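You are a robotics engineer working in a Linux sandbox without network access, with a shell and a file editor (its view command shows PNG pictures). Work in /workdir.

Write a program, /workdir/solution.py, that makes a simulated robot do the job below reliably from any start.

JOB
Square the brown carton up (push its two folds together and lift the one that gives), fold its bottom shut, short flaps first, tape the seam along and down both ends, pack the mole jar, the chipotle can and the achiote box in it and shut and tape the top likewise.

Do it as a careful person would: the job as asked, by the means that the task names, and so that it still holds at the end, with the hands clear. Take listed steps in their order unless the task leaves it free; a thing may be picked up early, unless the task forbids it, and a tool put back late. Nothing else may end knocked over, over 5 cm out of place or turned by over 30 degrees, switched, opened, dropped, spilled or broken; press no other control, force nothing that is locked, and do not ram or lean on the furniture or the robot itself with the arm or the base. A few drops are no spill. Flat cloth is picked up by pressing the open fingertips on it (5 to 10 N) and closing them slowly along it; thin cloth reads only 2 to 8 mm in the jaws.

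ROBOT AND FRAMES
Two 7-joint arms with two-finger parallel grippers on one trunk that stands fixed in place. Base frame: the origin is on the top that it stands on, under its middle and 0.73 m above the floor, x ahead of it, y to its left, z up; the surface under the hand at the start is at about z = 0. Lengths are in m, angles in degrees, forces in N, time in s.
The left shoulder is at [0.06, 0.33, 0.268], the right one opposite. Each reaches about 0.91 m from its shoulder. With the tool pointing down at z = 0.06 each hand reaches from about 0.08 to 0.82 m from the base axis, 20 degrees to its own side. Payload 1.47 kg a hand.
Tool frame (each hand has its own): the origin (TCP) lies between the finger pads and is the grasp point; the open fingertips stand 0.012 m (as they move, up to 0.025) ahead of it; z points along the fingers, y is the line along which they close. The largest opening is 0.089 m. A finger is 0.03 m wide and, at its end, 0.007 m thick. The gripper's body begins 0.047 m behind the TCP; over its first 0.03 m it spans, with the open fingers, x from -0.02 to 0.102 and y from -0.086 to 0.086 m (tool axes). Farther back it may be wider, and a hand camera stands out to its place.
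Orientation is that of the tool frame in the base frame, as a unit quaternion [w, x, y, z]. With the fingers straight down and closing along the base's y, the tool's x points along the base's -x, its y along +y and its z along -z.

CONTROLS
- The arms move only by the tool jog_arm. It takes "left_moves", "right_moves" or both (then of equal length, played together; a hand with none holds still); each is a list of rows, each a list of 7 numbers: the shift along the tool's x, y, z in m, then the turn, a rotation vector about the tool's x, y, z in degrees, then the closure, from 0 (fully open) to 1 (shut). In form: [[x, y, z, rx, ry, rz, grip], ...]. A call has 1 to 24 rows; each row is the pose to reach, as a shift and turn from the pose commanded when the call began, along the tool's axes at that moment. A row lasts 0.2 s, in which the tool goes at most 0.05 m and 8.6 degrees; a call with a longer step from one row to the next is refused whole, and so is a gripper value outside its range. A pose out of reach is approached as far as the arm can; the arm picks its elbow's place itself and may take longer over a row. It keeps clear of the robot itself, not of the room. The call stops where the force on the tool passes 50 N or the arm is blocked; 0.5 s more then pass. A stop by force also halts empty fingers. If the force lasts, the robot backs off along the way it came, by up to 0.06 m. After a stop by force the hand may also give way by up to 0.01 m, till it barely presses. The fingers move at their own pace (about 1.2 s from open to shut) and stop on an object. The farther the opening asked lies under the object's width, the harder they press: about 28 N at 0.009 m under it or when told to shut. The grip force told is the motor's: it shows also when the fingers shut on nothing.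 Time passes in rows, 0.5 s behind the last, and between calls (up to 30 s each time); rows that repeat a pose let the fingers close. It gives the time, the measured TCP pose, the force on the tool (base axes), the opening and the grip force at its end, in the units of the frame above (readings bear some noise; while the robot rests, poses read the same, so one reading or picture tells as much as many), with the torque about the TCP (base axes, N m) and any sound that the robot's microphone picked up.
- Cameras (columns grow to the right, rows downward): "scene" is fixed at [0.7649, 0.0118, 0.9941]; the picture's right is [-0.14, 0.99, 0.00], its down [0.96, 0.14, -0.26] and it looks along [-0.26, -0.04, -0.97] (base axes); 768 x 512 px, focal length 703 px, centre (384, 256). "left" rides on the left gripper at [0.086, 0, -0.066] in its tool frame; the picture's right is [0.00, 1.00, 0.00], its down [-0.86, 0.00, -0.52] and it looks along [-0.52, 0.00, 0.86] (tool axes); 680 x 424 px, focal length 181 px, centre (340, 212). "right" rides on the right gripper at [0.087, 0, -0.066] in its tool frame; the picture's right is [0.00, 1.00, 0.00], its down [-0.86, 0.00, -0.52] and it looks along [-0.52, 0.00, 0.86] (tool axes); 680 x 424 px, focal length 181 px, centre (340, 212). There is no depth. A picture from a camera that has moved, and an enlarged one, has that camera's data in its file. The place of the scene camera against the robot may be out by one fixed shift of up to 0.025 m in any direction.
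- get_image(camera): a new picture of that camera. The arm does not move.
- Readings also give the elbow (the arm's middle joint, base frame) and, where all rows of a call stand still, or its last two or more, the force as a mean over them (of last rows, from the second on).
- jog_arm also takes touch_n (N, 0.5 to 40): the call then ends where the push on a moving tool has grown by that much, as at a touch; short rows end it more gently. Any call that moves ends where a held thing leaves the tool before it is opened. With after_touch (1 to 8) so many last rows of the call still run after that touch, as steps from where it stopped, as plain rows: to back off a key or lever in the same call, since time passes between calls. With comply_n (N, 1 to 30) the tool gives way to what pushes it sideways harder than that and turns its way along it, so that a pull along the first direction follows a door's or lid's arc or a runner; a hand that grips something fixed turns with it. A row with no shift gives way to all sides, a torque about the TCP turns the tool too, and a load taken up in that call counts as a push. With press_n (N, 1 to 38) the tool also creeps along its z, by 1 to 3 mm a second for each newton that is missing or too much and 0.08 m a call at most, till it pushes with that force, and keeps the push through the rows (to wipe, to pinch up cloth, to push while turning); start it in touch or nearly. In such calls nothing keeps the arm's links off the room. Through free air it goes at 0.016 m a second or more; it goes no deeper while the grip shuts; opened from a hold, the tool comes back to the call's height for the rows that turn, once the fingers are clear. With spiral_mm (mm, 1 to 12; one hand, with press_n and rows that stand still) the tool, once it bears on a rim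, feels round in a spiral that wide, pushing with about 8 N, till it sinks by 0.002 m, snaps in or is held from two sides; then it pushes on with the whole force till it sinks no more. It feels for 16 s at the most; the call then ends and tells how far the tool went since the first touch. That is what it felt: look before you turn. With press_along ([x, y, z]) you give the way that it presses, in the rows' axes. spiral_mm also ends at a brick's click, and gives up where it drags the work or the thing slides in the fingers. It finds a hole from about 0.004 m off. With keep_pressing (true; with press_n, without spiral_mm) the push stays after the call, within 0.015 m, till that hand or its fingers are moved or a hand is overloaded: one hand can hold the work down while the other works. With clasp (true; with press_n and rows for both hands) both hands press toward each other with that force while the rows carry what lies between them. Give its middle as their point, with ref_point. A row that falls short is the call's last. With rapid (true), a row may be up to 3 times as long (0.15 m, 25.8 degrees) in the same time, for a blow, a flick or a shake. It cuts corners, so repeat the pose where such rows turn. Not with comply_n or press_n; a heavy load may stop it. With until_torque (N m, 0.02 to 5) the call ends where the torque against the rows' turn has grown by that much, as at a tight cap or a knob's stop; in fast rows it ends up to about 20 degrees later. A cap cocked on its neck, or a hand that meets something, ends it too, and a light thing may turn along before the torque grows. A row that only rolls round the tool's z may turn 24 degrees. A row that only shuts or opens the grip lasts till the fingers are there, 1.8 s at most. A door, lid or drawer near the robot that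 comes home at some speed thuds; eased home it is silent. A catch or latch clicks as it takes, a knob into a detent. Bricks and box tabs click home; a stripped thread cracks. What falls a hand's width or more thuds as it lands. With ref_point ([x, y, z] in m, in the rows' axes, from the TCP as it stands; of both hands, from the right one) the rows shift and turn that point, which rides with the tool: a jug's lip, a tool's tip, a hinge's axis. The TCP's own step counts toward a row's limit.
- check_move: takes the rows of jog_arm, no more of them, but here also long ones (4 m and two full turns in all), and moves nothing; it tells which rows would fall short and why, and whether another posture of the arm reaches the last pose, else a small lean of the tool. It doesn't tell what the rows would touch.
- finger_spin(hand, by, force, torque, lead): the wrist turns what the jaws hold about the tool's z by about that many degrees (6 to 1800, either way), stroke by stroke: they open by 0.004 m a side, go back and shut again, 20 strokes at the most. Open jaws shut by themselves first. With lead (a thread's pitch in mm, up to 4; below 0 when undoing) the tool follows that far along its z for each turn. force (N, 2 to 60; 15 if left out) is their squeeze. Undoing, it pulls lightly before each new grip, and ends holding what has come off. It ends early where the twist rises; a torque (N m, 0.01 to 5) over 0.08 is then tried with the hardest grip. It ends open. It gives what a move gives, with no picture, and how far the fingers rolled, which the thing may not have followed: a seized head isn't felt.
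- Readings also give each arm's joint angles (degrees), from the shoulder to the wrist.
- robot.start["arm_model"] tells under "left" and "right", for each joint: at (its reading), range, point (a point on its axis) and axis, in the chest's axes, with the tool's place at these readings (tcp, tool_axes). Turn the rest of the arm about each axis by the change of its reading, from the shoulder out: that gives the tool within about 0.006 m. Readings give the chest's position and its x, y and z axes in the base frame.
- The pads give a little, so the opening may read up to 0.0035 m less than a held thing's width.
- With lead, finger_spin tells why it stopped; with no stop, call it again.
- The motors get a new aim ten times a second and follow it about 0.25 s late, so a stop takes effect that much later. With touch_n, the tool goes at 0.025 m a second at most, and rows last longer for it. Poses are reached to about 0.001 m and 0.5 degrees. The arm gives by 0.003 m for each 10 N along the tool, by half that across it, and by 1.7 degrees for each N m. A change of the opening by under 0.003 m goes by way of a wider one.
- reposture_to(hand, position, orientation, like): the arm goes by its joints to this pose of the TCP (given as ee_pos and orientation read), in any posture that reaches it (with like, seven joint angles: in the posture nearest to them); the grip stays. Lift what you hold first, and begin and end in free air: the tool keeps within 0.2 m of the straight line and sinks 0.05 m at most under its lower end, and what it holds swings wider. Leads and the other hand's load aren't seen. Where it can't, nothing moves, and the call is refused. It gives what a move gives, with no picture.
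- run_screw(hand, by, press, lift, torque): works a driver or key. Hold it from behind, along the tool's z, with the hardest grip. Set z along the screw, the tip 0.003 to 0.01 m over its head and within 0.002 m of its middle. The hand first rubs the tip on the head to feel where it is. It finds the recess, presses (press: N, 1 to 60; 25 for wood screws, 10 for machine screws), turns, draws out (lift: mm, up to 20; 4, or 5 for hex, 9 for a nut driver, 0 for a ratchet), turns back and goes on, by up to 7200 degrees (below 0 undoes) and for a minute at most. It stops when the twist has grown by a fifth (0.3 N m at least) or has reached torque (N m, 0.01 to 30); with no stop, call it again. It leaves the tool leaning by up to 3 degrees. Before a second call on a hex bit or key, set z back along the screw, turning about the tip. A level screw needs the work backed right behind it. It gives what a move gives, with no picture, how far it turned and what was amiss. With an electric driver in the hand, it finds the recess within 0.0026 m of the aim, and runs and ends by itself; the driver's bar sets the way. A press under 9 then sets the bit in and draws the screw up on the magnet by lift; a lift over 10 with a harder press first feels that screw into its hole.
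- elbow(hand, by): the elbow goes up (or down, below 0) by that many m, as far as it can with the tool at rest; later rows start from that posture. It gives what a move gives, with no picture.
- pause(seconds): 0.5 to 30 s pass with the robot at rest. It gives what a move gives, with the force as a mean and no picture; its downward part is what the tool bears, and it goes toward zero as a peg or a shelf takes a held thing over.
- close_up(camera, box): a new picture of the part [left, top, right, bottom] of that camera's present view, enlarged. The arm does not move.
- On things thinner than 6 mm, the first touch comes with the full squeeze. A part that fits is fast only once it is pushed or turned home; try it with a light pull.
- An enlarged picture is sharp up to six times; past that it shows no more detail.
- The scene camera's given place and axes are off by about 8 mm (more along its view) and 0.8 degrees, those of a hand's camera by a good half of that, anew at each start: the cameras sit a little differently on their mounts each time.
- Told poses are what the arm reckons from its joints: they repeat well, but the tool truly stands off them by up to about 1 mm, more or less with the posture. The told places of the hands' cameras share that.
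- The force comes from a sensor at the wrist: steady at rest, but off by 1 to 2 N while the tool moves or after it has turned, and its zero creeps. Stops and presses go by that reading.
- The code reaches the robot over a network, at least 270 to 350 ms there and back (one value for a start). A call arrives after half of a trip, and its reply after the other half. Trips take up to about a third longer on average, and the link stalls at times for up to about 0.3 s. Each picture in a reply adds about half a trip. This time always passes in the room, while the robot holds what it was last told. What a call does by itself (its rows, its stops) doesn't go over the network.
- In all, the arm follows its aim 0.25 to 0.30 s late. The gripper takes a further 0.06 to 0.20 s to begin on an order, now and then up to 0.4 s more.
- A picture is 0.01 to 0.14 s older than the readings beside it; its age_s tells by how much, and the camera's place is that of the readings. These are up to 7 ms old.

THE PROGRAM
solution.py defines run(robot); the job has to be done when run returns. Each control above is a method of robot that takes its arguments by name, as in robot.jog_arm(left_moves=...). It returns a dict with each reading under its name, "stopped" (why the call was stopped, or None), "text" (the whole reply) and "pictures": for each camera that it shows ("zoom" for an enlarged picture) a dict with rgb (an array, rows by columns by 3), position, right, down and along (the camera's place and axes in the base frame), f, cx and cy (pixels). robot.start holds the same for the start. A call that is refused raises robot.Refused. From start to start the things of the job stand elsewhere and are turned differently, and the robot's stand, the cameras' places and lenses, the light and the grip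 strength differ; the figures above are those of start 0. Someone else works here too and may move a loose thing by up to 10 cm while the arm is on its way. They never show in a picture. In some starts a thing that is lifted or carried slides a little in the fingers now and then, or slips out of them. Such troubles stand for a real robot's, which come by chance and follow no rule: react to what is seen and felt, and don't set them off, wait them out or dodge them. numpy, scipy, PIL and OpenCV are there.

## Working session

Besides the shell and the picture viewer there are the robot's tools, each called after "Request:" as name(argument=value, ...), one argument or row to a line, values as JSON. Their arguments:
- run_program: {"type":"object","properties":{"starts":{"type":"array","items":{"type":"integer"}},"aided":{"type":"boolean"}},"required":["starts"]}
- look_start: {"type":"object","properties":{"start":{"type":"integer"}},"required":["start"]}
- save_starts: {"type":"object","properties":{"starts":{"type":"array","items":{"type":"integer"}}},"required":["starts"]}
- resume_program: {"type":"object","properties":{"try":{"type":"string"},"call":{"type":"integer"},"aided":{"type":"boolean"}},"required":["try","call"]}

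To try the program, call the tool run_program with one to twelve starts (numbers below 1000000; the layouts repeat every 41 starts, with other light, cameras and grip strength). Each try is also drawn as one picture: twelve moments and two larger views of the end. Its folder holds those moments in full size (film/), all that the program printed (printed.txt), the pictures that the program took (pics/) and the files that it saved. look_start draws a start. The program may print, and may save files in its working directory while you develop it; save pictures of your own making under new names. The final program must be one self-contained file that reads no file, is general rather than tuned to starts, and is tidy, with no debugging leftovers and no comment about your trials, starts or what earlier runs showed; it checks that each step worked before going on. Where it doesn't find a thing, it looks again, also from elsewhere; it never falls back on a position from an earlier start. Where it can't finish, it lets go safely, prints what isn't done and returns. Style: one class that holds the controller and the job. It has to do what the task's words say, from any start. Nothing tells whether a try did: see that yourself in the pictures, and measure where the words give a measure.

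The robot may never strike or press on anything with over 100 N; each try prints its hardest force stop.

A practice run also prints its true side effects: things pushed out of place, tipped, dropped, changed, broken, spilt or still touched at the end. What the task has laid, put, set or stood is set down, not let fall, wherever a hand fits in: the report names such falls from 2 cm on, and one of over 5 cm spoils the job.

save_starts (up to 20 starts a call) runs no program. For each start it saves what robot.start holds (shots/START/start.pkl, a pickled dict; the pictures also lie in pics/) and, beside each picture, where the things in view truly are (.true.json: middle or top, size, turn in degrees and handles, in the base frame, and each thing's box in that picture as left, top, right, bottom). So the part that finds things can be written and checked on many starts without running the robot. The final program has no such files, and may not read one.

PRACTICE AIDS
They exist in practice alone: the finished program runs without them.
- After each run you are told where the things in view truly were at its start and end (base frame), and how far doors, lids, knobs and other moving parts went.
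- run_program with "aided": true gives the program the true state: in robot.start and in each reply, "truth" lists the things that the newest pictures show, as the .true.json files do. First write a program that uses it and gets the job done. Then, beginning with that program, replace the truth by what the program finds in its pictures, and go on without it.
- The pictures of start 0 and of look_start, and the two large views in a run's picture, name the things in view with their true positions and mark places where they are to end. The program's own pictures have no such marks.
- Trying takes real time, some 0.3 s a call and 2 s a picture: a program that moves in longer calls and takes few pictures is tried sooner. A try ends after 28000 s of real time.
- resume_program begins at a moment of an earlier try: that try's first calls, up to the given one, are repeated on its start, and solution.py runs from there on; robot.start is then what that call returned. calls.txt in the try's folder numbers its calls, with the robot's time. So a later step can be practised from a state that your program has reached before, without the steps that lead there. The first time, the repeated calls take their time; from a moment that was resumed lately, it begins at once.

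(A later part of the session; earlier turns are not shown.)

```bash
cd /workdir && cat src/b_sight.py src/f_pack.py
```

```text
# ------------------------------------------------------------------ sight

LONG, SHORT, WALL, FLAP, CARD = 0.24, 0.17, 0.101, 0.086, 0.004  # the carton's panels
END, FLANK = LONG / 2 + CARD, SHORT / 2 + CARD  # from its middle to the outer faces of its walls
TUBE = WALL / 2 + FLAP  # from its middle to the rim of its open flaps
TALL, LOW = WALL + FLAP + CARD / 2, WALL + CARD  # its height with one side open and with both shut
HUB = vec(0.129, 0.026, 0)  # middle of the tape roll, from the middle of the gun's handle
GOODS = {"mole jar": (0.054, 0.054, 0.068), "chipotle can": (0.056, 0.056, 0.046), "achiote box": (0.085, 0.045, 0.03)}


def slab(length, width, low, high, at=(0, 0, 0)):
    """A prism: its lower and its upper corners."""
    ring = [(x * length / 2, y * width / 2) for x, y in ((1, 1), (-1, 1), (-1, -1), (1, -1))]
    return np.array([[(x, y, z) for x, y in ring] for z in (low, high)]) + at


def drum(radius, low, high, at=(0, 0, 0)):
    return np.array([[(1.02 * radius * cos(a), 1.02 * radius * sin(a), z) for a in range(0, 360, 30)] for z in (low, high)]) + at


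def sides(height):
    """The two long walls of a standing carton, with their flaps up to this height."""
    return [slab(2 * END - CARD, CARD, 0, height, s * (FLANK - CARD / 2) * Y) for s in (-1, 1)]


SLEEVE = np.array(sides(2 * TUBE) + [slab(CARD, 2 * FLANK - CARD, CARD, 2 * TUBE - CARD, s * (END - CARD / 2) * X) for s in (-1, 1)])
LEAFLET_LEAN = rot(Y, -25.4)
# What things look like: prisms, each with the colour that fills it and a weight. A carton's x runs along its seam.
SHAPES = {
    "flat": [(slab(LONG + SHORT - 0.005, 2 * TUBE, 0.003, 0.011), "brown", 1)],
    "lying tube": [(SLEEVE[..., [0, 2, 1]] + (0, -TUBE, FLANK), "brown", 1)],
    "lying": [(slab(2 * END, TALL, 0, 2 * FLANK), "brown", 1)],
    "tube": [(SLEEVE, "brown", 1)],
    "tall trough": [(np.array(sides(2 * TUBE) + [slab(2 * END, 2 * FLANK, 0, TALL - CARD)]), "brown", 1)],
    "low trough": [(np.array(sides(TALL) + [slab(2 * END, 2 * FLANK, 0, LOW - CARD)]), "brown", 1)],
    "tall": [(slab(2 * END, 2 * FLANK, 0, TALL), "brown", 1)],
    "open": [(np.array([*(SLEEVE - (2 * TUBE - TALL) * UP).clip((-1, -1, 0)), slab(LONG, SHORT, 0, 0.072)]), "brown", 1)],
    "low": [(slab(2 * END, 2 * FLANK, 0, LOW), "brown", 1)],
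    "tape gun": [(drum(0.037, 0.053, 0.055, HUB), "red", 1), (slab(0.128, 0.022, 0.013, 0.045, (0.002, 0, 0)), "red", 1)],
    "mole jar": [(drum(0.027, 0.013, 0.072), "dark", 1), (drum(0.027, 0.06, 0.072), "dark", -1),
                 (drum(0.026, 0.071, 0.072), "gold", 1.5)],
    "chipotle can": [(drum(0.028, 0.009, 0.05), "dark", 1), (drum(0.028, 0.044, 0.05), "dark", -1),
                     (drum(0.028, 0.048, 0.05), "grey", 0.3)],
    "achiote box": [(slab(0.085, 0.045, 0.004, 0.034), "grey", -0.5), (slab(0.085, 0.045, 0.004, 0.034), "yellow", 0.5)],
    "tray": [(slab(0.299, 0.149, 0.011, 0.012), "line", 1), (slab(0.284, 0.134, 0.011, 0.012), "line", -1)],
    "leaflet": [(slab(0.001, width, z - half, z + half, (0, y, 0)) @ LEAFLET_LEAN.T, "tinted", weight)
                for z in (0.075, 0.218) for y in (0.05, -0.05, 0.15, -0.15)
                for width, half, weight in ((0.086, 0.036, 2), (0.104, 0.065, -1))]}
# How each colour is told from redness, yellowness and lightness, all against the carton's brown: 1 is sure, -1 is not.
COLOURS = {
    "brown": lambda r, y, l: np.minimum((r + 0.5 * y + 0.16) / 0.1, (r + 0.14) / 0.06).clip(-1, 1) * (r < 0.62) * (y < 0.45),
    "red": lambda r, y, l: (r - 0.5 * y - 0.42) / 0.25,
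    "dark": lambda r, y, l: np.minimum.reduce([(r + 0.05) / 0.1, (0.4 - y) / 0.15, (-0.35 - l) / 0.3]),
    "gold": lambda r, y, l: np.minimum.reduce([(y - r - 0.06) / 0.07, (0.12 - r) / 0.07, (0.5 - y) / 0.12]),
    "yellow": lambda r, y, l: np.maximum((r + y - 0.15) / 0.25, np.minimum(  # in glare it is only light, and not grey
        (r + y + 0.4) / 0.12, (l - np.minimum(cv2.blur(l, (91, 91)) + 0.1, 0.25)) / 0.12)).clip(-0.5, 1) * (l > -1),
    "tinted": lambda r, y, l: ((r + 0.15) / 0.08).clip(0, 1) * (r < 0.3) * (y < 0.3),
    "grey": lambda r, y, l: (-0.24 - 0.3 * (l - 0.1).clip(0, 0.6) - r - y) / 0.12,
    "line": lambda r, y, l: (cv2.morphologyEx(l, cv2.MORPH_BLACKHAT, np.ones((9, 9))) - 0.06) / 0.25 * (r < -0.1)}
LEAST_QUALITY = {"carton": 0.55, "tape gun": 0.3, "leaflet": 0.08, "tray": 0.06}


def axes_of(pose, left=False):
    """A thing's middle on the table and its axes along and across; with left, along points to the robot's left."""
    along = rot(UP, 90 + wrap(pose[2] - 90, 180) if left else pose[2]) @ X
    return vec(pose[0], pose[1], 0), along, np.cross(along, UP)


def placed(points, pose):
    """Points of a thing in the base frame, for poses (x, y, heading, and perhaps the slant of its upright edges)."""
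    x, y, turn, *slant = np.asarray(pose).T[(...,) + (None,) * (points.ndim - 1)]
    along = points[..., 0] + (points[..., 2] - FLANK) * sin(slant[0]) if slant else points[..., 0]
    return np.stack(np.broadcast_arrays(x + along * cos(turn) - points[..., 1] * sin(turn),
                                        y + along * sin(turn) + points[..., 1] * cos(turn),
                                        points[..., 2] * (cos(slant[0]) if slant else 1)), -1)


def new_camera(trust):
    """What is known of a camera: how it sits on its mount and how it shows the carton's brown."""
    return SimpleNamespace(trust=trust, error=np.zeros(6), brown=vec(0.23, 0.38, 4.77))


class View:
    """One picture, less the parts that the robot hides."""

    def __init__(self, picture, camera, centres, radii):
        self.camera, self.trust, self.place = camera, camera.trust, np.array(picture["position"])
        self.axes = np.column_stack([picture[k] for k in ("right", "down", "along")])
        self.focus, self.middle = picture["f"], vec(picture["cx"], picture["cy"]) - 0.5
        r, g, b = np.moveaxis(np.log(cv2.GaussianBlur(np.float32(picture["rgb"]), (0, 0), 0.8) + 4), 2, 0)
        self.tones, self.sums = np.stack([r - g, g - b, g]), {}
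        v, u = np.mgrid[1.5:g.shape[0]:4, 1.5:g.shape[1]:4]
        rays = unit(np.stack([u - self.middle[0], v - self.middle[1], 0 * u + self.focus], -1))
        centres = (centres - self.place) @ self.axes - camera.error[:3]
        far = norm(centres) > radii + 0.02
        hidden = (rays @ centres[far].T > np.sqrt(norm(centres[far]) ** 2 - radii[far] ** 2)).any(-1)
        self.seen = np.float32((cv2.resize(np.uint8(hidden), g.shape[::-1]) == 0) & (r > np.log(20)))

    def project(self, points, error=None):
        """Pixels and depths."""
        error = self.camera.error if error is None else error
        d = ((points - self.place) @ self.axes - error[:3]) @ (np.eye(3) + np.cross(np.eye(3), error[3:]))
        depth = np.maximum(d[..., 2], 0.02)
        return self.middle + self.focus * d[..., :2] / depth[..., None], depth

    def hide(self, points):
        pixels = self.project(points.reshape(-1, 3))[0].clip(-9000, 9000)
        cv2.fillConvexPoly(self.seen, cv2.convexHull(np.int32(pixels)), 0)
        self.sums = {}

    def colour(self, name):
        tones = self.tones - np.float32(self.camera.brown)[:, None, None]
        return self.seen * (1 if name == "seen" else COLOURS[name](*tones).clip(-1, 1))

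    def read(self, image, pixels):
        return ndimage.map_coordinates(image, [pixels[..., 1], pixels[..., 0]], order=1)

    def sample(self, points):
        """The tones at points, against the carton's brown; nan where they are not seen."""
        pixels = self.project(points)[0]
        tones = np.stack([self.read(t, pixels) for t in self.tones], -1) - self.camera.brown
        return np.where(self.read(self.seen, pixels)[..., None] > 0.9, tones, np.nan)

    def cover(self, prisms, name, rough, small):
        """Sums a colour over the outline of each prism or group of prisms (n, ..., 2, corners, 3), in square metres."""
        rows, key = 8 if rough else 32, (name, rough, *self.camera.brown)
        if key not in self.sums:
            image = self.colour(name).clip(-0.15 if rough and name not in ("brown", "grey") else -1, 1)
            self.sums[key] = np.pad(image, ((1, 1), (1, 0))).cumsum(1)
        n = len(prisms)
        low, high = np.moveaxis(np.float32(self.project(prisms.reshape(n, -1, *prisms.shape[-3:]))[0]), 2, 0)
        a = np.concatenate([low, high, low], 2)[..., None, :]
        b = np.concatenate([np.roll(low, 1, 2), np.roll(high, 1, 2), high], 2)[..., None, :]
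        top, bottom = (f(a[..., 1], (1, 2)).clip(0, len(self.seen)) for f in (np.min, np.max))
        v = (top + (bottom - top) * np.float32((np.arange(rows) + 0.5) / rows))[:, None]
        t = (v[:, None] - a[..., 1]) / (b[..., 1] - a[..., 1] + 1e-6)
        u, cut = a[..., 0] + t * (b[..., 0] - a[..., 0]), (t >= 0) & (t <= 1)
        left = np.where(cut, u, 1e4).min(2)
        right, left = np.sort(np.maximum(np.where(cut, u, -1e4).max(2), left), 1), np.sort(left, 1)
        left[:, 1:] = np.maximum(left[:, 1:], right[:, :-1])
        sums = ndimage.map_coordinates(self.sums[key], [[v + 1 + 0 * left] * 2, [left + 0.5, right + 0.5]], order=1, mode="nearest")
        middle = prisms.reshape(n, -1, 3)[:n if rough else 1].mean(1) - self.place
        scale = np.maximum(middle @ self.axes[:, 2], 0) ** 3 / norm(middle) / self.focus ** 2 if small else 1.5e-6
        return (sums[1] - sums[0]).sum(1).mean(1) * (bottom - top)[:, 0] * scale


def likeness(views, shape, poses, rough=False):
    small = np.ptp(shape[0][0][..., 0]) < 0.2
    return sum(view.trust * weight * view.cover(placed(prism, poses), colour, rough, small)
               for view in views for prism, colour, weight in shape)


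def fit(views, shape, guess, spread):
    """The pose near a guess in which a shape suits the views best, and its score."""
    rng, mean, cov = np.random.default_rng(0), np.array(guess, float), np.diag(np.square(spread))
    for _ in range(11):
        poses = np.vstack([mean, rng.multivariate_normal(mean, cov, 30 * len(mean))])
        best = poses[np.argsort(-likeness(views, shape, poses))[:4 * len(mean)]]
        cov = 0.2 * cov + 0.8 * (best - mean).T @ (best - mean) / len(best)
        mean = best.mean(0)
    return mean, likeness(views, shape, mean[None])[0]


def search(views, shape, xs, ys, turns, *more):
    """The best pose over ranges (from, to, step)."""
    ranges = (xs, ys, turns, *more)
    poses = np.stack(np.meshgrid(*(np.arange(*r) for r in ranges)), -1).reshape(-1, len(ranges))
    scores = np.concatenate([likeness(views, shape, part, True) for part in np.array_split(poses, len(poses) // 2000 + 1)])
    step, found = vec(*(r[2] for r in ranges)), []
    for _ in range(4):
        guess = poses[scores.argmax()]
        found.append(fit(views, shape, guess, 0.7 * step))
        scores[(np.abs(poses - guess) < 1.5 * step).all(1)] = -1
        if scores.max() < 0.4 * found[0][1]:
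            break
    return max(found, key=lambda f: f[1])[0]


def quality(views, shape, pose):
    """How well the seen parts of a shape are filled with its colours: 1 at best, 0 if too little of it is seen."""
    points = placed(shape[0][0], pose).reshape(-1, 3)
    if sum(np.isfinite(view.sample((points[:, None] + points) / 2)).mean() for view in views) < 0.6:
        return 0.0
    seen = [(prism, "seen", abs(weight) if colour == "grey" else weight)
            for prism, colour, weight in shape if colour != "tinted" or weight > 0]
    return likeness(views, shape, pose[None])[0] / (likeness(views, seen, pose[None])[0] + 1e-9)


def around(pose, reach, step, turn=0, turn_step=10):
    """Search ranges about a pose."""
    return [(middle - half, middle + half + 1e-6, by)
            for middle, half, by in zip(pose, (reach, reach, turn), (step, step, turn_step))]


def mesh(xs, ys, z):
    return np.stack(np.meshgrid(np.arange(*xs), np.arange(*ys), [z]), -1).reshape(-1, 3)


def calibrate(views, pose):
    """Finds the flat carton's pose and the cameras' errors together, from its edges in all the views."""
    half, marks = (LONG + SHORT) / 2, []
    edges = [(vec(0, s * TUBE, 0), s * Y, X * np.linspace(-0.01, 0.19, 12)[:, None], 0.004, 0.014) for s in (-1, 1)]
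    for s, low, high in ((-1, 0, 0.008), (1, 0.006, 0.014)):
        edges += [(vec(s * (half - 0.003), side * 0.093, 0), s * X, Y * np.linspace(-0.03, 0.03, 5)[:, None], low, high)
                  for side in (-1, 1)]
    for view in views:
        rough, brown = fit([view], SHAPES["flat"], pose, (0.015, 0.015, 2))[0], view.colour("brown")
        for middle, out, along, low, high in edges:
            for spot in middle + along:
                line = view.project(placed(spot + (low + high) / 2 * UP + out * np.linspace(-0.016, 0.016, 65)[:, None], rough))[0]
                values = view.read(brown, line)
                if view.read(view.seen, line).min() > 0.9 and values[:8].mean() > 0.8 and values[-8:].mean() < -0.7:
                    inside = ((values - values[-8:].mean()) / (1 - values[-8:].mean())).sum() - 0.5
                    pixel = [np.interp(inside, np.arange(65), line[:, k]) for k in (0, 1)]
                    ends = [[spot + z * UP + 0.01 * k * np.cross(UP, out) for k in (-1, 1)] for z in (low, high)]
                    marks.append((view, pixel, ends))
    cameras = list({id(v.camera): v.camera for v in views}.values())
    groups = [(v, [c is v.camera for c in cameras].index(True), *(np.array([m[k] for m in marks if m[0] is v]) for k in (1, 2)))
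              for v in views]
    doubt = np.array([[0.003] * 3 + [0.005] * 3 if c.trust == 1 else [0.015] * 3 + [0.01] * 3 for c in cameras])

    def misfit(x):
        errors, out = x[3:].reshape(-1, 6) * doubt, [x[3:] / 2] * 4
        for view, k, pixels, ends in groups:
            if len(pixels):
                ends = view.project(placed(ends, pose + x[:3] * (0.01, 0.01, 1)), errors[k])[0]
                way, off = unit(ends[:, :, 1] - ends[:, :, 0]), pixels[:, None] - ends[:, :, 0]
                out.append((way[..., 0] * off[..., 1] - way[..., 1] * off[..., 0]).min(1) / 1.2)
        return np.concatenate(out)

    result = optimize.least_squares(misfit, np.zeros(3 + doubt.size), loss="soft_l1")
    if len(marks) > 40 and np.percentile(np.abs(result.fun[-len(marks):]), 90) < 2:
        for camera, error in zip(cameras, result.x[3:].reshape(-1, 6) * doubt):
            camera.error = error
        return pose + result.x[:3] * (0.01, 0.01, 1)
    return pose


# ---------------------------------------------------------------- the job

PARTED = "held thing"  # a stop with these words also comes when fingers that pressed on something come off it
GUN_GRIP = 0.045  # the fingers take the handle this far from its middle, toward the roll
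ROLLER, ROLLER_RADIUS = vec(-0.191, -0.033, 0.008), 0.012  # in the frame of the tool that holds the gun
TRIES = 5  # at each step
# Headings of the carton's seam that suit each piece of work, best first.
TIPPING, TAPING, PACKING = (95, 105, 85, 115, 75), (115, 106, 123, 97), (105, 95, 115, 85, 125, 75)
ROOMY = 0.6  # a mark at which a way is good enough
ROLLS = (10, 0, 20, -10, 32, -22, 45, -35)  # how far a hand may lean toward the robot, best first
STYLES = [(roll, lean) for lean in (0, 20) for roll in ROLLS]  # likewise for a clasp, with more lean to the side
# How the goods are gripped: the TCP's height, its place from their middle toward the camera, and the tool's lean.
GRASPS = {"mole jar": (0.052, 0.006, 17), "chipotle can": (0.048, 0.006, 17), "achiote box": (0.034, 0.002, 8)}
WIDTHS = {"tape gun": 0.022, **{name: size[1] for name, size in GOODS.items()}}
# Balls round each thing, in the frame of the tool that holds it.
LOADS = {"tape gun": [(-.188, -.034, .008, .03), (-.084, .026, .008, .058), (-.14, -.025, .008, .03),
                      (.1, 0, .008, .02), (.06, 0, .008, .02), (-.04, 0, .008, .03)],
         "mole jar": [(0, 0, .015, .042)], "chipotle can": [(0, 0, .022, .036)],
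         "achiote box": [(-.02, 0, .013, .028), (.02, 0, .013, .028)]}
    # ------------------------------------------------------------- packing

    @staticmethod
    def goods_grasp(name, point, out, play, lean=None, roll=0):
        """The left hand at a thing that stands at a point, with its camera toward out and its fingers this much wider."""
        height, offset, usual = GRASPS[name]
        lean = usual if lean is None else lean
        return (point + offset * out + (height + 0.02 * abs(sin(roll))) * UP, rot(out, roll) @ frame(-UP * cos(lean) - out * sin(lean), out),
                1 - (WIDTHS[name] + play) / OPENING if play else 1.0)

    @staticmethod
    def berth(name, pose):
        """Where a thing is to stand, and the side for the hand's camera.

        The three stand in a row across the middle, where the short flaps pass them when they are creased."""
        middle, along, across = axes_of(pose, left=True)
        side = {"mole jar": 1, "chipotle can": -1}.get(name)
        return (middle + 0.054 * side * across, -side * across) if side else (middle + 0.009 * along, -along)

    def pick(self, name):
        def way(pose, option):
            roll, onward, turn = option
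            grasp = self.goods_grasp(name, vec(*pose[:2], 0), rot(UP, turn + pose[2] * boxy) @ X, 0.024, roll=roll)
            return [grasp] + onward * [moved(grasp, 0.215 * UP), *(step["left"] for step in self.stow_way(name, self.pose["carton"]))]

        boxy, toward = name == "achiote box", heading(self.berth(name, self.pose["carton"])[1])
        turns = (0, 180) if boxy else [toward + turn for turn in sorted(range(-180, 180, 20), key=abs)]
        self.take("left", name, way, list(product((0, 14, -14) if boxy else (0,), (1, 0), turns)))
        self.shift("left", 0.1 * UP, step=0.015)

    def stow_way(self, name, pose, _=None, play=0):
        """The way down into the carton. The box ends short of its berth, where the fingers have room beside it."""
        point, out = self.berth(name, pose)
        lean = GRASPS[name][2]
        track = (0.215, 0.018, 15 * (name == "mole jar")), (0.125, 0.014, 2), (0.085, 0.014, 2), (0.068, 0.003, lean), (0.026, 0, lean)
        if name == "achiote box":
            track = (0.215, -0.039, lean), (0.03, -0.039, lean)
        return [{"left": self.goods_grasp(name, point + off * out + rise * UP, out, play, tilt)} for rise, off, tilt in track]

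    def leave_berth(self, name):
        """Lets go of a thing and takes the hand out of the carton."""
        steps = self.stow_way(name, self.pose["carton"], play=0.009)[::-1]
        print("set", self.aim["left"][0] - steps[0]["left"][0], self.force("left"))  # DEV
        self.held.pop("left", None)
        self.grip("left", steps[0]["left"][2])
        self.move(steps, step=0.015, turn=4)
        self.go("left", moved(self.aim["left"], 0.02 * UP, 0.0))

    def seen_inside(self, name):
        """How far from its berth a thing's top is seen in the carton."""
        views, top = self.find("carton")[1:2], SHAPES[name][-1:]
        point, out = self.berth(name, self.pose["carton"])
        if name == "achiote box":
            views[0].hide(drum(0.032, 0.07, 0.074, self.berth("mole jar", self.pose["carton"])[0]))
        pose = search(views, top, *around((*point[:2], heading(out)), 0.045, 0.015))
        self.report(name, pose, quality(views, top, pose)); print("berth", pose[:2] - point[:2])  # DEV
        if quality(views, top, pose) < 0.45:
            raise Trouble(f"the {name} is not to be seen in the carton")
        return vec(*pose[:2], 0) - point

    def nudge(self, name, off):
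        """Grips a thing where it stands in the carton and slides it to its berth: the box in short hops."""
        hops = int(np.ceil(norm(off) / 0.021)) if name == "achiote box" else 1
        steps = self.stow_way(name, self.pose["carton"] + off / hops, play=0.012)
        low = moved(steps[-1]["left"], -0.024 * UP)
        for step in steps:
            self.come_down(step)
        for _ in range(hops):
            self.grip("left", low[2])
            self.come_down({"left": low})
            self.grip("left", 1.0)
            self.shift("left", 0.002 * UP - off / hops, step=0.004, touch_n=6)
        self.leave_berth(name)

    def pack(self, name):
        way = partial(self.stow_way, name)
        if name in self.pose:
            self.set_for(PACKING, *((partial(self.stow_way, other), [None]) for other in GOODS if other in self.pose))
            self.pick(name)
            steps = self.approach("carton", way)[0]
            try:
                if not self.move(steps[1:], step=0.008, turn=3, touch_n=4):
                    self.show("blocked")  # DEV
                    raise Trouble(f"the {name} does not go in")
                if self.shift("left", -0.036 * UP, step=0.002, touch_n=4):
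                    raise Trouble(f"the {name} does not reach the bottom")
                self.leave_berth(name)
            finally:
                if "left" not in self.held:
                    self.things.pop(name, None)
                    del self.pose[name]
        else:
            self.reach(way(self.pose["carton"], play=0.03)[:1])
        for _ in range(4):
            off = self.seen_inside(name)
            if norm(off) < 0.009:
                return
            self.nudge(name, off)
        raise Trouble(f"the {name} does not stay in its place in the carton")

    # ------------------------------------------------------------- the job

    def steps(self):
        def shut(side):
            return [(f"set the carton straight to shut its {side}", self.face_the_gun),
                    (f"fold the short {side} flaps", self.fold_short_flaps), (f"fold the long {side} flaps", self.fold_long_flaps),
                    (f"tape the first half of the {side} seam", self.tape_half), ("turn the carton round", self.turn_round),
                    (f"tape the second half of the {side} seam", self.tape_half)]

        return [("find the things", self.survey), ("square the carton", self.square), ("stand it bottom up", partial(self.tip_over, 0, "tube")),
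                *shut("bottom"), ("lay it on its side", partial(self.tip_over, 1, "lying")), ("stand it upright", partial(self.tip_over, 2, "open")),
                *((f"pack the {name}", partial(self.pack, name)) for name in GOODS), *shut("top"), ("take the hands away", self.stand_back)]

    def back_off(self, for_good=False):
        """Lifts the hands off the work and puts back what they hold."""
        if "carton" in self.pose:
            self.note("carton", self.pose["carton"])
        self.holding_down &= not for_good
        for hand in HANDS[self.holding_down:]:
            for _ in range(4):
                if self.hand_gap(hand, [self.aim[hand]], ("leaflet", "room")) < 0.02:
                    self.shift(hand, 0.05 * UP, step=0.01, touch_n=15)
        for hand in list(self.held):
            self.put_back(hand)

    def attempt(self, text, *actions):
        """Tells whether the actions have worked."""
        try:
            for action in actions:
                action()
        except (Trouble, self.robot.Refused) as trouble:
            print(f"Trying to {text}: {trouble}.")
            self.trouble(text, trouble)  # DEV
            return False
        return True

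    def do_job(self):
        steps = self.steps()
        for number, (text, step) in enumerate(steps):
            if not self.begin(number, text): continue  # DEV
            for self.failures in range(TRIES):
                if self.attempt(text, step):
                    break
                self.attempt("back off", partial(self.back_off, self.failures == TRIES - 1))
            else:
                self.attempt("take the hands away", self.stand_back)
                print("Not done: " + "; ".join(text for text, _ in steps[number:]) + ".")
                return
        print("The carton is packed, and taped shut at the bottom and the top.")


def run(robot):
    Packer(robot).do_job()
```

```bash
cd /workdir && ls runs/045* | head -20; sed -n 228,245p runs/045_start12/calls.txt | cut -c1-400; cat dev/gunlog.py; cat dev/lib.py | sed -n 1,200p | grep -n "def readlog" -A25
```

```text
calls.txt
film
film.png
pics
printed.txt
solution.py
228 448.3 s pause
229 450.6 s jog_arm
230 451.9 s jog_arm
231 453.3 s jog_arm
232 454.4 s jog_arm
233 456.4 s jog_arm
234 457.5 s jog_arm
235 459.5 s jog_arm
236 463.0 s jog_arm
237 464.1 s jog_arm
238 467.0 s pause
239 471.9 s reposture_to
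240 473.6 s jog_arm
241 473.9 s get_image
242 474.5 s get_image
243 475.1 s get_image
244 477.9 s reposture_to
245 479.5 s jog_arm
import sys; sys.path.insert(0,'/workdir/dev')
from lib import *
L=readlog('runs/'+sys.argv[1])
for k in range(int(sys.argv[2]),int(sys.argv[3])):
    c,a,r=L[k]
    if 'right_ee_pos' not in r: continue
    T={t['name']:t for t in r.get('truth',[])}; g=T.get('red tape gun'); w,x,y,z=r['right_orientation']; R=Rot.from_quat([x,y,z,w]).as_matrix()
    print(k,c[:3],[h[0] for h in a if 'moves' in h],r['right_ee_pos'],r['right_wrist_force'],r['right_gripper_width'],g and np.round(1e3*R.T@(np.array(g['centre'])-r['right_ee_pos'])),g and np.round(1e3*R.T@(np.array(g['handles'][0])-r['right_ee_pos'])),(r.get('heard') or '').count('rip'))
99:def readlog(d):
100-    f=open(d+'/log.pkl','rb'); L=[]
101-    try:
102-        while 1: L.append(pickle.load(f))
103-    except EOFError: return L
104-_d=pickle.load(open('/workdir/shots/0/start.pkl','rb'))
105-ARM={h:Arm(_d['arm_model'][h]) for h in HANDS}
106-def nominal(h,p,R,pref=None):
107-    A=ARM[h]; sg=-1 if h=='left' else 1; p=np.array(p,float)
108-    w=p-.25*R[:,2]; az=np.degrees(np.arctan2(w[1]-A.pt[0][1],w[0]-.06)); best=None
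109-    for q5 in (0,-90,90):
110-      for q7 in (-120,0,120):
111-        q=V(sg*az,10,0,100,q5,70,q7)
112-        for k in range(6):
113-            q,e=A.ik(q,p,R,60,V(1,1,.02,1,1,1,1))
114-            if k<5: q[2]*=.3
115-        c=e*1e4+abs(q[2])+.3*abs(q[4])+.1*abs(q[6])
116-        if best is None or c<best[0]: best=(c,q,e)
117-    return best[1]
118-def R2q(R):
119-    q=Rot.from_matrix(R).as_quat(); return [float(q[3]),*map(float,q[:3])]
120-def repost(b,h,p,R,q=None):
121-    q=nominal(h,p,R) if q is None else q
122-    b.o=b.r.reposture_to(hand=h,position=list(map(float,p)),orientation=R2q(R),like=list(map(float,q))); b.sync(h)
123-    if b.o['stopped'] or np.abs(q-b.o[h+'_joint angles']).max()>5: print('repost',h,q.round(),b.o[h+'_joint angles'],b.o['stopped'])
124-def loadpic(f):
```

```bash
cd /workdir && cat dev/dry.py; cat dev/harness.py; cat dev/swings.py; cat dev/inhand.py
```

```text
"""Dry run of all steps in the kinematic mock: python3 dev/dry.py START [first last]; sensor checks are ignored."""
import os; os.environ['OMP_NUM_THREADS']=os.environ['OPENBLAS_NUM_THREADS']='1'
import sys,glob,re,time,os,pickle,traceback,numpy as np
sys.path.insert(0,'/workdir/dev'); sys.path.insert(0,'/workdir')
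from mock import Mock
np.set_printoptions(precision=3, suppress=True, linewidth=160)
def load():
    src=''
    for f in sorted(glob.glob('/workdir/src/*.py')):
        s=open(f).read()
        if os.path.basename(f)[0]>='e':
            s=s.replace('raise Trouble(','(')
            s=''.join(l for l in s.splitlines(True) if '# DEV' not in l or 'DRY' in l)
        src+=s
    ns={}; f='/tmp/dry_src_%d.py'%(os.getpid()%50); open(f,'w').write(src); exec(compile(src,f,'exec'),ns); return ns
def true(ns,s):
    import tab
    vec,rot,UP=ns['vec'],ns['rot'],ns['UP']; T=tab.truth(s); o={}
    i=T['brown carton inside']; o['carton']=vec(*(i['top']+rot(UP,i['yaw']-90)@vec(-.045,.085,0))[:2],i['yaw'])
    t=T['carton leaflet']; o['leaflet']=vec(*(t['centre']+rot(UP,t['yaw']-90)@vec(.096,0,0))[:2],t['yaw']-90)
    if 'red tape gun' in T: g=T['red tape gun']; o['tape gun']=vec(*(g['centre']+rot(UP,g['yaw'])@vec(-.092,-.017,0))[:2],g['yaw'])
    if 'aluminum tray' in T: g=T['aluminum tray']; o['tray']=vec(*g['centre'][:2],g['yaw']+90)
    for n in ns['GOODS']:
        if n in T: o[n]=vec(*T[n]['centre'][:2],T[n]['yaw'])
    o.setdefault('tape gun',vec(.5,-.47,180))
    j,c,b=ns['GOODS']; o.setdefault(c,o.get('tray',vec(.4,.3,0)))
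    if j not in o: o[j]=2*o[c]-o[b]
    if b not in o: o[b]=vec(*(2*o[c]-o[j])[:2],o['tray'][2]+90)
    return o
def make(start):
    ns=load()
    class Dry(ns['Packer']):
        def report(s,*a): pass
        def show(s,*a): pass
        def survey(s):
            if os.environ.get('SEE'): return ns['Packer'].survey(s)
            for n,p in true(ns,start).items(): s.note(n,p)
            s.fence(); s.table_end=s.pose['carton'][0]+.04; s.stand_back()
        def find(s,name,cameras=None): return []
        def press(s,*a,**k): return True
        def check_strip(s,*a,**k): return True
        def seen_inside(s,name): return np.zeros(3)
        def check_held(s): pass
        def handle_width(s): return 70.
        def squeeze(s): s.sq=getattr(s,'sq',0)+5; return s.sq
        def force(s,h): return np.array([0,0,10.*s.holding_down*(h=='left')])
        def width(s,h): return 0
    d=Dry(Mock(ns,start)); return ns,d
def one(a):
    import io,contextlib
    start,last=a; ns,d=make(start); T=time.process_time(); out=''
    for k,(text,f) in enumerate(d.steps()[:last+1]):
        buf=io.StringIO(); bad=False
        with contextlib.redirect_stdout(buf):
            try: f()
            except ns['Trouble'] as e: print('TROUBLE',e,[x.name for x in traceback.extract_tb(e.__traceback__)][1:]); bad=True
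        if buf.getvalue(): out+='\n   [%d] '%k+buf.getvalue().strip().replace('\n','; ')
        if k==3: spot=d.pose['carton'][:2]; out+=' spot %s'%spot
        if bad: break
    return re.sub(r'(?<=\d)\.(?=[ \]])','',re.sub(r'(?<=\S) +',' ','%d: cpu %.0f'%(start,time.process_time()-T)+out))
if __name__=='__main__':
    from multiprocessing import Pool
    last=int(sys.argv[2]) if len(sys.argv)>2 else 99
    starts=range(41) if sys.argv[1]=='all' else [int(a) for a in sys.argv[1].split(',')]
    for o in Pool(2).imap(one,[(s,last) for s in starts]): print(o,flush=True)


import sys, pickle, os, time, traceback
sys.path.insert(0, '/workdir/dev'); sys.path.insert(0, '/workdir')
from lib import Log, proj, V, lookat, readlog
np.set_printoptions(precision=3, suppress=True, linewidth=160)
say = print; _out = []
def print(*a, **k):
    if not _out: _out.append(open('out.txt', 'w'))
    say(*a, **k, file=_out[0], flush=True)
class Dev(Packer):
    """Packer with logging, state snapshots (for resume) and truth helpers."""
    def __init__(s, robot, state=None):
        r = Log(robot); r.start = dict(robot.start); s.aided = 'truth' in r.start
        if 'left_ee_pos' not in r.start: r.start = dict(r.pause(seconds=0.5))
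        r.start.setdefault('arm_model', pickle.load(open('/workdir/shots/0/start.pkl', 'rb'))['arm_model'])
        Packer.__init__(s, r); s.T = {}
        if state:
            d = pickle.load(open('/workdir/runs/%s/state_%s.pkl' % state, 'rb')); r.n += d.pop('n'); d.pop('aided'); s.__dict__.update(d)
            if s.upright and s.form == 'tall': s.form = 'open'
    def mark(s, name, text=''):
        d = {k: v for k, v in s.__dict__.items() if k not in ('robot', 'reply', 'arm')}; d['n'] = s.robot.n; d['_reply'] = {k: v for k, v in s.reply.items() if k != 'pictures'}
        pickle.dump(d, open('state_%s.pkl' % name, 'wb')); print('==', name, text, 'call', s.robot.n, 't=%.0f' % s.reply['time'])
    def look(s, cameras=("scene", "left", "right")):
        R = {c: s.robot.get_image(camera=c) for c in cameras}
        s.T = {t['name'].replace('brown carton ', ''): t for r in R.values() for t in r.get('truth', [])}
        pickle.dump((s.cameras, s.pose, s.form, [np.concatenate(p) for p in zip(*(s.standing(h) for h in HANDS))], list(cameras), s.T, {c: R[c]['pictures'][c] for c in R}), open('look_%d.pkl' % s.robot.n, 'wb'))
        return s.views({c: R[c]['pictures'][c] for c in R})
    def report(s, name, pose, mark):
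        T = s.T; t = None
        if name == 'carton':
            for a, b, k in (('right wall', 'left wall', 0), ('back wall', 'front wall', 90)):
                if a in T and b in T: t = V(*np.add(T[a]['centre'], T[b]['centre'])[:2] / 2, heading(np.subtract(T[a]['centre'], T[b]['centre'])) + k)
            if t is None and 'inside' in T:
                i = T['inside']
                if s.form == 'flat': t = V(*(i['top'] + rot(UP, i['yaw'] - 90) @ V(-.045, .085, 0))[:2], i['yaw'])
                elif 'lying' not in s.form: t = V(*i['top'][:2], i['yaw'])
        elif name == 'tape gun' and 'red tape gun' in T: g = T['red tape gun']; t = V(*(g['centre'] + rot(UP, g['yaw']) @ V(-.092, -.017, 0))[:2], g['yaw'])
        elif name in T: t = V(*T[name]['centre'][:2], T[name]['yaw'] if 'box' in name else pose[2])
        print(' see', name.split()[-1], '%.3f %.3f %.0f' % tuple(pose[:3]), *np.round(pose[3:]), 'q%.2f' % mark, '' if t is None else 'err %.0f %.0f %.1f' % (*(1e3 * (pose[:2] - t[:2])), wrap(pose[2] - t[2], 180)))
    def show(s, tag=''):
        T = {t['name'].replace('brown carton ', ''): t for t in s.robot.get_image(camera='scene').get('truth', [])} if s.aided else {}
        w = [t['now'] if 'back' not in n else round(180 - t['now'], 1) for n, t in T.items() if 'wall' in n]
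        print(' ', tag, *w[:1], ' '.join('%s%s=%.0f' % (n[0].upper(), n.split()[1][0], t['now']) for n, t in sorted(T.items()) if 'flap' in n and abs(t['now']) > 1.5), 'F', s.force('left').round(1), s.force('right').round(1))
    def peek(s, cam, P, half):
        c = s.robot.get_image(camera=cam)['pictures'][cam]
        u = proj(c, P); r = half * c['f'] / ((np.array(P) - c['position']) @ c['along'])
        box = [max(0, int(u[0] - 1.6 * r)), max(0, int(u[1] - r)), min(int(2 * c['cx']), int(u[0] + 1.6 * r)), min(int(2 * c['cy']), int(u[1] + r))]
        try: return s.robot.close_up(camera=cam, box=box)
        except s.robot.Refused as e: print('peek', box, e)
    def begin(s, k, text):
        if s.span[0] <= k <= s.span[1] + 1: s.step = k; s.mark(k, text)
        return s.span[0] <= k <= s.span[1]
    def trouble(s, text, e):
        where = '>'.join(x.name for x in traceback.extract_tb(e.__traceback__)[2:]); print('TROUBLE', s.robot.n, where); say('[%d] call %d: %s (%s)' % (s.step, s.robot.n, str(e)[:70], where[-50:]))
    def play(s, first=0, last=99):
        s.span = first, last
        if first == 0: pickle.dump(s.robot.start, open('start.pkl', 'wb'))
        s.do_job(); say('last step', s.step)
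import sys,glob; sys.path.insert(0,'/workdir/dev')
from lib import *
np.set_printoptions(precision=0,suppress=True)
n=0;big=0
for f in sorted(sum((glob.glob('runs/'+g) for g in sys.argv[1:]),[])):
    L=readlog(f); last=None; seen=set()
    for k,(c,a,r) in enumerate(L):
        if c=='reposture_to' and last is not None and isinstance(r,dict) and 'time' in r:
            h=a['hand']; q0=np.array(last[h+'_joint angles']); q=np.array(r[h+'_joint angles']); d=q-a['like']; n+=1; big+=np.abs(a['like']-q0).max()>60
            if max(np.abs(d[[1,3,4,5,6]]).max(),abs(d[0]+d[2]))>8 and tuple((q/10).round()) not in seen: seen.add(tuple((q/10).round())); print(f[5:],k,h[0],q0,np.array(a['like']),q)
        if isinstance(r,dict) and 'left_joint angles' in r: last=r
print(n,big)
"""inhand.py RUN...: slides of held things, and things that move while no hand is near (aided logs)."""
import sys; sys.path.insert(0,'/workdir/dev')
from lib import *
np.set_printoptions(precision=3,suppress=True)
for run in sys.argv[1:]:
    L=readlog(run if '/' in run else 'runs/'+run); held={}; last={}; out=[]; n=0
    for k,(c,a,r) in enumerate(L):
        if 'left_ee_pos' not in r: continue
        T={t['name']:t for t in r.get('truth',[])}
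        for name in ('red tape gun','mole jar','chipotle can','achiote box'):
            if name not in T: continue
            h='right' if 'gun' in name else 'left'; w,x,y,z=r[h+'_orientation']; R=Rot.from_quat([x,y,z,w]).as_matrix(); P=np.array(T[name]['centre'])
            rel=R.T@(P-r[h+'_ee_pos']); near=np.linalg.norm(rel)<.09; grip=near and r[h+'_gripper_force']>12 and r[h+'_gripper_width']>.012
            nm=name.split()[-1]
            if grip and name not in held: held[name]=[rel,r['time'],P]; n+=1
            elif name in held:
                r0,t0,P0=held[name]
                if grip and np.linalg.norm(rel-r0)>.004: out.append('slide %s call %d +%.0fs %s'%(nm,k,r['time']-t0,np.round(1e3*(rel-r0)))); held[name][0]=rel
                if not grip:
                    if r[h+'_gripper_force']>12: out.append('SLIP %s call %d +%.0fs hand %s -> %s'%(nm,k,r['time']-t0,np.array(r[h+'_ee_pos']),P))
                    del held[name]
            elif name in last and np.linalg.norm(P-last[name])>.015 and not ('brown carton inside' in T and np.linalg.norm((P-T['brown carton inside']['top'])[:2])<.1): out.append('moved %s call %d by %s hand %.2f off'%(nm,k,P-last[name],np.linalg.norm(rel)))
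            last[name]=P
    print(run,n,'holds:','; '.join(out))
```

```bash
cd /workdir && sed -n 44,56p src/c_motion.py; cat runs/045_start12/printed.txt; sed -n 195,242p runs/045_start12/calls.txt | tr '\n' ';'; ls runs/045_start12/pics | sed -n 60,130p | grep png | tr '\n' ' '
```

```text
    def check_held(self):
        for hand, name in self.held.items():
            if self.width(hand) < WIDTHS[name] - 0.008 or self.reply[hand + "_gripper_force"] < 6:
                self.call("pause", seconds=2)
                if self.width(hand) < WIDTHS[name] - 0.008:
                    del self.held[hand]
                    self.note(name, self.pose[name])
                    raise Trouble(f"the {name} has slipped from the fingers")

    # -------------------------------------------------------------- moving

    def move(self, steps, step=0.04, turn=7.5, **options):
        """Plays steps {hand: (place, axes, grip)} one after the other. Tells whether they ran to their end."""
Trying to tape the second half of the bottom seam: the tape gun has slipped from the fingers.
Trying to tape the second half of the bottom seam: the tape gun is not to be seen as it should be.
Trying to tape the second half of the bottom seam: the tape gun is not to be seen as it should be.
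Trying to tape the second half of the bottom seam: the tape gun is not to be seen as it should be.
Trying to tape the second half of the bottom seam: the tape gun is not to be seen as it should be.
Not done: tape the second half of the bottom seam; lay it on its side; stand it upright; pack the mole jar; pack the chipotle can; pack the achiote box; set the carton straight to shut its top; fold the short top flaps; fold the long top flaps; tape the first half of the top seam; turn the carton round; tape the second half of the top seam; take the hands away.
195 391.2 s get_image;196 391.7 s get_image;197 392.2 s get_image;198 393.7 s jog_arm;199 396.7 s jog_arm;200 398.6 s jog_arm;201 401.4 s jog_arm;202 403.0 s jog_arm;203 404.8 s jog_arm;204 406.2 s jog_arm;205 407.6 s reposture_to;206 409.9 s reposture_to;207 412.2 s reposture_to;208 414.0 s jog_arm;209 414.3 s get_image;210 414.9 s get_image;211 415.4 s get_image;212 417.1 s jog_arm;213 420.8 s jog_arm;214 422.8 s jog_arm;215 424.4 s jog_arm;216 426.6 s reposture_to;217 428.3 s jog_arm;218 428.6 s get_image;219 429.2 s get_image;220 430.9 s jog_arm;221 435.6 s jog_arm;222 437.5 s jog_arm;223 437.9 s get_image;224 440.8 s jog_arm;225 445.2 s jog_arm;226 445.6 s get_image;227 446.9 s jog_arm;228 448.3 s pause;229 450.6 s jog_arm;230 451.9 s jog_arm;231 453.3 s jog_arm;232 454.4 s jog_arm;233 456.4 s jog_arm;234 457.5 s jog_arm;235 459.5 s jog_arm;236 463.0 s jog_arm;237 464.1 s jog_arm;238 467.0 s pause;239 471.9 s reposture_to;240 473.6 s jog_arm;241 473.9 s get_image;242 474.5 s get_image;124_right.png 139_scene.png 140_left.png 141_right.png 144_scene.png 145_right.png 149_right.png 153_right.png 187_scene.png 188_left.png 189_right.png 193_scene.png 194_left.png 195_right.png 209_scene.png 210_left.png 211_right.png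 226_scene.png 227_left.png 228_right.png 241_scene.png 242_left.png 243_right.png 250_scene.png 251_right.png 255_right.png 258_right.png 274_scene.png 275_left.png 276_right.png 279_scene.png 280_right.png 283_left.png 284_right.png 285_scene.png 288_scene.png 
```

```bash
cd /workdir && cat dev/ed.py; cat go.sh; cat build.py; python3 - <<'E'
import sys; sys.path.insert(0,'dev'); sys.path.insert(0,'.')
import dry, numpy as np
ns=dry.load()
for s in range(41):
    o=dry.true(ns,s)
    import tab; T=tab.truth(s)
    tm=[t for n,t in T.items() if 'timer' in n]
    print(s,*(f"{n.split()[-1]} {o[n][0]:.2f} {o[n][1]:.2f} {o[n][2]:.0f};" for n in ('carton','leaflet','tape gun','mole jar','achiote box')), 'edge %.2f'%(tm[0]['centre'][0]+.37) if tm else '')
E
```

```text
def sub(p,*pairs):
    p='/workdir/src/'+p.replace('.py','')+'.py' if '/' not in p else p; s=open(p).read()
    for a,b in zip(pairs[::2],pairs[1::2]):
        assert s.count(a)==1,(p,s.count(a),a)
        s=s.replace(a,b)
    open(p,'w').write(s)
def cut(p,a,b,new):
    p='/workdir/src/'+p.replace('.py','')+'.py' if '/' not in p else p; s=open(p).read(); i=s.index(a); j=s.index(b,i) if b else len(s); open(p,'w').write(s[:i]+new+s[j:])
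#!/bin/bash
# go.sh first last [run]   -> dev solution playing these steps (from the run's state)
cd /workdir; if [ -z "$3" ]; then S=None; else S="('$3',$1)"; fi
printf "def run(robot):\n    Dev(robot,$S).play($1,$2)\n" > exp.py; python3 build.py exp.py
"""build.py [exp.py]: dev solution = src/*.py + dev harness + experiment; 'final' strips DEV lines."""
import glob,sys,re
src=''.join(open(f).read() for f in sorted(glob.glob('/workdir/src/*.py')))
if sys.argv[1]=='final':
    src=''.join(l for l in src.splitlines(True) if '# DEV' not in l)
else:
    src+=open('/workdir/dev/harness.py').read()+open(sys.argv[1]).read()
open('/workdir/solution.py','w').write(src)
compile(src,'solution.py','exec')
0 carton 0.54 -0.11 84; leaflet 0.34 -0.04 -12; gun 0.59 -0.46 170; jar 0.60 0.34 9; box 0.59 0.15 3; 
1 carton 0.56 -0.05 78; leaflet 0.31 -0.04 3; gun 0.62 -0.39 171; jar 0.48 0.30 -92; box 0.30 0.34 -98; 
2 carton 0.54 -0.10 93; leaflet 0.33 -0.10 -5; gun 0.50 -0.47 180; jar 0.41 0.33 85; box 0.59 0.28 79; 
3 carton 0.50 0.00 85; leaflet 0.29 -0.06 -7; gun 0.58 -0.37 176; jar 0.37 0.32 89; box 0.56 0.29 83; 
4 carton 0.56 -0.09 65; leaflet 0.35 -0.12 1; gun 0.50 -0.47 180; jar 0.58 0.30 -56; box 0.41 0.23 -62; edge 0.78
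5 carton 0.55 -0.02 93; leaflet 0.33 -0.05 -7; gun 0.50 -0.47 180; jar 0.44 0.27 99; box 0.63 0.26 93; edge 0.78
6 carton 0.63 -0.09 107; leaflet 0.33 -0.02 -1; gun 0.71 -0.42 174; jar 0.63 0.32 -51; box 0.46 0.22 -57; 
7 carton 0.56 -0.13 101; leaflet 0.38 -0.14 0; gun 0.50 -0.47 180; jar 0.69 0.27 -79; box 0.50 0.27 -85; 
8 carton 0.56 0.03 96; leaflet 0.37 -0.10 -6; gun 0.50 -0.47 180; jar 0.37 0.34 105; box 0.56 0.36 99; 
9 carton 0.56 -0.16 86; leaflet 0.32 -0.12 0; gun 0.50 -0.47 180; jar 0.43 0.26 85; box 0.61 0.21 79; 
10 carton 0.53 -0.12 75; leaflet 0.34 -0.14 2; gun 0.62 -0.42 -175; jar 0.51 0.21 -74; box 0.32 0.19 -80; 
11 carton 0.62 -0.11 78; leaflet 0.39 -0.19 -19; gun 0.73 -0.43 -174; jar 0.73 0.15 -163; box 0.70 0.34 -169; edge 0.83
12 carton 0.66 -0.08 76; leaflet 0.37 -0.18 -1; gun 0.71 -0.50 159; jar 0.59 0.23 -76; box 0.40 0.22 -82; edge 0.83
13 carton 0.59 -0.10 99; leaflet 0.36 -0.04 -3; gun 0.69 -0.44 -172; jar 0.54 0.23 93; box 0.73 0.20 87; 
14 carton 0.53 -0.12 90; leaflet 0.32 -0.12 0; gun 0.60 -0.45 -180; jar 0.32 0.21 125; box 0.49 0.29 119; 
15 carton 0.53 -0.10 96; leaflet 0.35 -0.13 3; gun 0.60 -0.46 -160; jar 0.50 0.20 -110; box 0.34 0.29 -116; edge 0.73
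16 carton 0.60 -0.03 83; leaflet 0.36 -0.02 -14; gun 0.50 -0.47 180; jar 0.70 0.31 -69; box 0.51 0.28 -75; edge 0.83
17 carton 0.45 0.25 156; leaflet 0.26 0.11 47; gun 0.75 0.11 -130; jar 0.29 0.61 -29; box 0.17 0.46 -35; edge 0.23
18 carton 0.54 -0.05 123; leaflet 0.31 0.00 -5; gun 0.50 -0.47 180; jar 0.62 0.32 -62; box 0.44 0.26 -68; edge 0.78
19 carton 0.50 -0.16 79; leaflet 0.29 -0.05 1; gun 0.60 -0.48 177; jar 0.54 0.16 -164; box 0.52 0.35 -170; 
20 carton 0.55 0.02 86; leaflet 0.30 -0.06 -10; gun 0.50 -0.47 180; jar 0.35 0.31 108; box 0.54 0.34 102; 
21 carton 0.61 -0.06 93; leaflet 0.37 -0.06 -16; gun 0.50 -0.47 180; jar 0.70 0.36 -59; box 0.52 0.29 -65; edge 0.83
22 carton 0.56 -0.13 85; leaflet 0.32 -0.12 0; gun 0.60 -0.45 -180; jar 0.33 0.20 136; box 0.48 0.32 130; 
23 carton 0.65 -0.14 75; leaflet 0.41 -0.17 -14; gun 0.50 -0.47 180; jar 0.64 0.33 -73; box 0.45 0.30 -79; edge 0.83
24 carton 0.58 -0.13 85; leaflet 0.34 -0.21 0; gun 0.64 -0.43 175; jar 0.57 0.20 -100; box 0.40 0.26 -106; 
25 carton 0.55 -0.09 122; leaflet 0.31 -0.02 10; gun 0.50 -0.47 180; jar 0.50 0.30 -97; box 0.32 0.35 -103; edge 0.78
26 carton 0.61 -0.15 90; leaflet 0.33 -0.05 -20; gun 0.69 -0.44 -166; jar 0.54 0.30 79; box 0.72 0.23 73; 
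27 carton 0.53 -0.07 90; leaflet 0.32 -0.07 0; gun 0.60 -0.40 -180; jar 0.48 0.28 -104; box 0.30 0.36 -110; 
28 carton 0.56 -0.08 91; leaflet 0.34 -0.11 -4; gun 0.50 -0.47 180; jar 0.55 0.30 -69; box 0.36 0.27 -75; edge 0.73
29 carton 0.65 -0.08 88; leaflet 0.37 -0.02 4; gun 0.50 -0.47 180; jar 0.52 0.36 67; box 0.68 0.26 61; edge 0.83
30 carton 0.68 -0.12 98; leaflet 0.48 -0.12 10; gun 0.50 -0.47 180; jar 0.61 0.22 88; box 0.80 0.18 82; edge 0.93
31 carton 0.61 -0.07 107; leaflet 0.37 -0.03 -6; gun 0.50 -0.47 180; jar 0.70 0.28 -59; box 0.53 0.22 -65; edge 0.83
32 carton 0.58 -0.03 78; leaflet 0.37 -0.06 -8; gun 0.50 -0.47 180; jar 0.57 0.30 -76; box 0.38 0.28 -82; edge 0.78
33 carton 0.63 -0.15 77; leaflet 0.36 -0.10 0; gun 0.71 -0.47 171; jar 0.70 0.19 -109; box 0.53 0.28 -115; edge 0.83
34 carton 0.65 -0.10 78; leaflet 0.37 -0.01 -4; gun 0.50 -0.47 180; jar 0.52 0.33 68; box 0.69 0.23 62; edge 0.83
35 carton 0.54 -0.11 95; leaflet 0.29 -0.02 8; gun 0.59 -0.54 153; jar 0.58 0.20 -119; box 0.44 0.32 -125; 
36 carton 0.60 -0.07 78; leaflet 0.42 0.01 -1; gun 0.68 -0.40 -175; jar 0.60 0.33 -77; box 0.41 0.32 -83; edge 0.78
37 carton 0.50 -0.05 107; leaflet 0.30 -0.02 3; gun 0.50 -0.47 180; jar 0.39 0.30 113; box 0.58 0.34 107; edge 0.73
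38 carton 0.63 -0.12 81; leaflet 0.45 -0.02 58; gun 0.71 -0.50 166; jar 0.38 0.20 141; box 0.52 0.32 135; 
39 carton 0.62 -0.07 118; leaflet 0.35 -0.10 9; gun 0.50 -0.47 180; jar 0.69 0.28 -56; box 0.51 0.20 -62; edge 0.83
40 carton 0.53 -0.07 90; leaflet 0.32 -0.07 0; gun 0.60 -0.40 -180; jar 0.63 0.38 -62; box 0.45 0.32 -68; 
```

```bash
cd /workdir && grep -n "gun" runs/046_start30/out.txt | head; tail -22 runs/046_start30/out.txt | cut -c1-170; for r in runs/04[1-6]_*; do echo $r $(grep -m1 "see gun" $r/out.txt); done
```

```text
7: see gun 0.812 -0.444 186 q0.85 err 2 2 1.1
52:TROUBLE 146 take_gun>take>approach>reach
56:TROUBLE 151 take_gun>take>approach>reach
60:TROUBLE 156 take_gun>take>approach>reach
64:TROUBLE 161 take_gun>take>approach>reach
68:TROUBLE 166 take_gun>take>approach>reach
== 6 tape the first half of the bottom seam call 141 t=265
 see carton 0.633 -0.113 131 q0.95 err 0 3 -0.0
reach -0.32 right leaflet gap 0.025 ball 6 slack -5 haste 10 [ -8.  69.  -5.  25.   4.  86. -17.]
Trying to tape the first half of the bottom seam: the right arm has no room to work.
TROUBLE 146 take_gun>take>approach>reach
 see carton 0.633 -0.113 131 q0.94 err 0 4 -0.1
reach -0.33 right leaflet gap 0.025 ball 6 slack -5 haste 10 [ -9.  69.  -1.  25.   1.  86. -16.]
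Trying to tape the first half of the bottom seam: the right arm has no room to work.
TROUBLE 151 take_gun>take>approach>reach
 see carton 0.633 -0.113 131 q0.94 err 0 3 -0.1
reach -0.33 right leaflet gap 0.025 ball 6 slack -5 haste 10 [ -9.  69.  -1.  25.   1.  86. -16.]
Trying to tape the first half of the bottom seam: the right arm has no room to work.
TROUBLE 156 take_gun>take>approach>reach
 see carton 0.633 -0.113 131 q0.94 err 0 4 -0.1
reach -0.33 right leaflet gap 0.025 ball 6 slack -5 haste 10 [ -9.  69.  -1.  25.   1.  86. -16.]
Trying to tape the first half of the bottom seam: the right arm has no room to work.
TROUBLE 161 take_gun>take>approach>reach
 see carton 0.633 -0.113 131 q0.94 err 1 4 -0.2
reach -0.28 right leaflet gap 0.031 ball 6 slack -4 haste 8 [-16.  70.  28.  26. -26.  87. -10.]
Trying to tape the first half of the bottom seam: the right arm has no room to work.
TROUBLE 166 take_gun>take>approach>reach
Not done: tape the first half of the bottom seam; turn the carton round; tape the second half of the bottom seam; lay it on its side; stand it upright; pack the mole jar;
runs/041_start3 see gun 0.580 -0.365 176 q0.72 err -0 1 0.4
runs/041_start4 see gun 0.636 -0.414 196 q0.81 err 1 -2 0.8
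runs/041_start5 see gun 0.676 -0.427 157 q0.85 err 1 -3 -0.8
runs/041_start9 see gun 0.602 -0.449 181 q0.79 err 0 -1 0.7
runs/042_start9
runs/043_start0 see gun 0.587 -0.455 171 q0.75 err -0 3 1.1
runs/043_start10 see gun 0.617 -0.418 186 q0.77 err -1 -2 0.9
runs/043_start11 see gun 0.730 -0.428 187 q0.84 err -0 -0 1.3
runs/043_start6 see gun 0.709 -0.424 175 q0.82 err 1 -1 0.7
runs/043_start7 see gun 0.713 -0.509 161 q0.83 err 1 1 1.5
runs/043_start8 see gun 0.649 -0.470 160 q0.82 err -0 1 1.2
runs/044_start10 see gun 0.616 -0.422 186 q0.77 err -1 -1 -0.1
runs/045_start12
runs/046_start13 see gun 0.687 -0.440 189 q0.84 err 1 0 0.6
runs/046_start14 see gun 0.604 -0.449 181 q0.70 err 1 -1 1.4
runs/046_start15 see gun 0.602 -0.459 201 q0.79 err 1 1 1.0
runs/046_start16 see gun 0.710 -0.364 185 q0.76 err 1 -5 0.2
runs/046_start18 see gun 0.688 -0.432 170 q0.82 err 5 0 1.3
runs/046_start30 see gun 0.812 -0.444 186 q0.85 err 2 2 1.1grep: runs/045_start12/out.txt: No such file or directory
```

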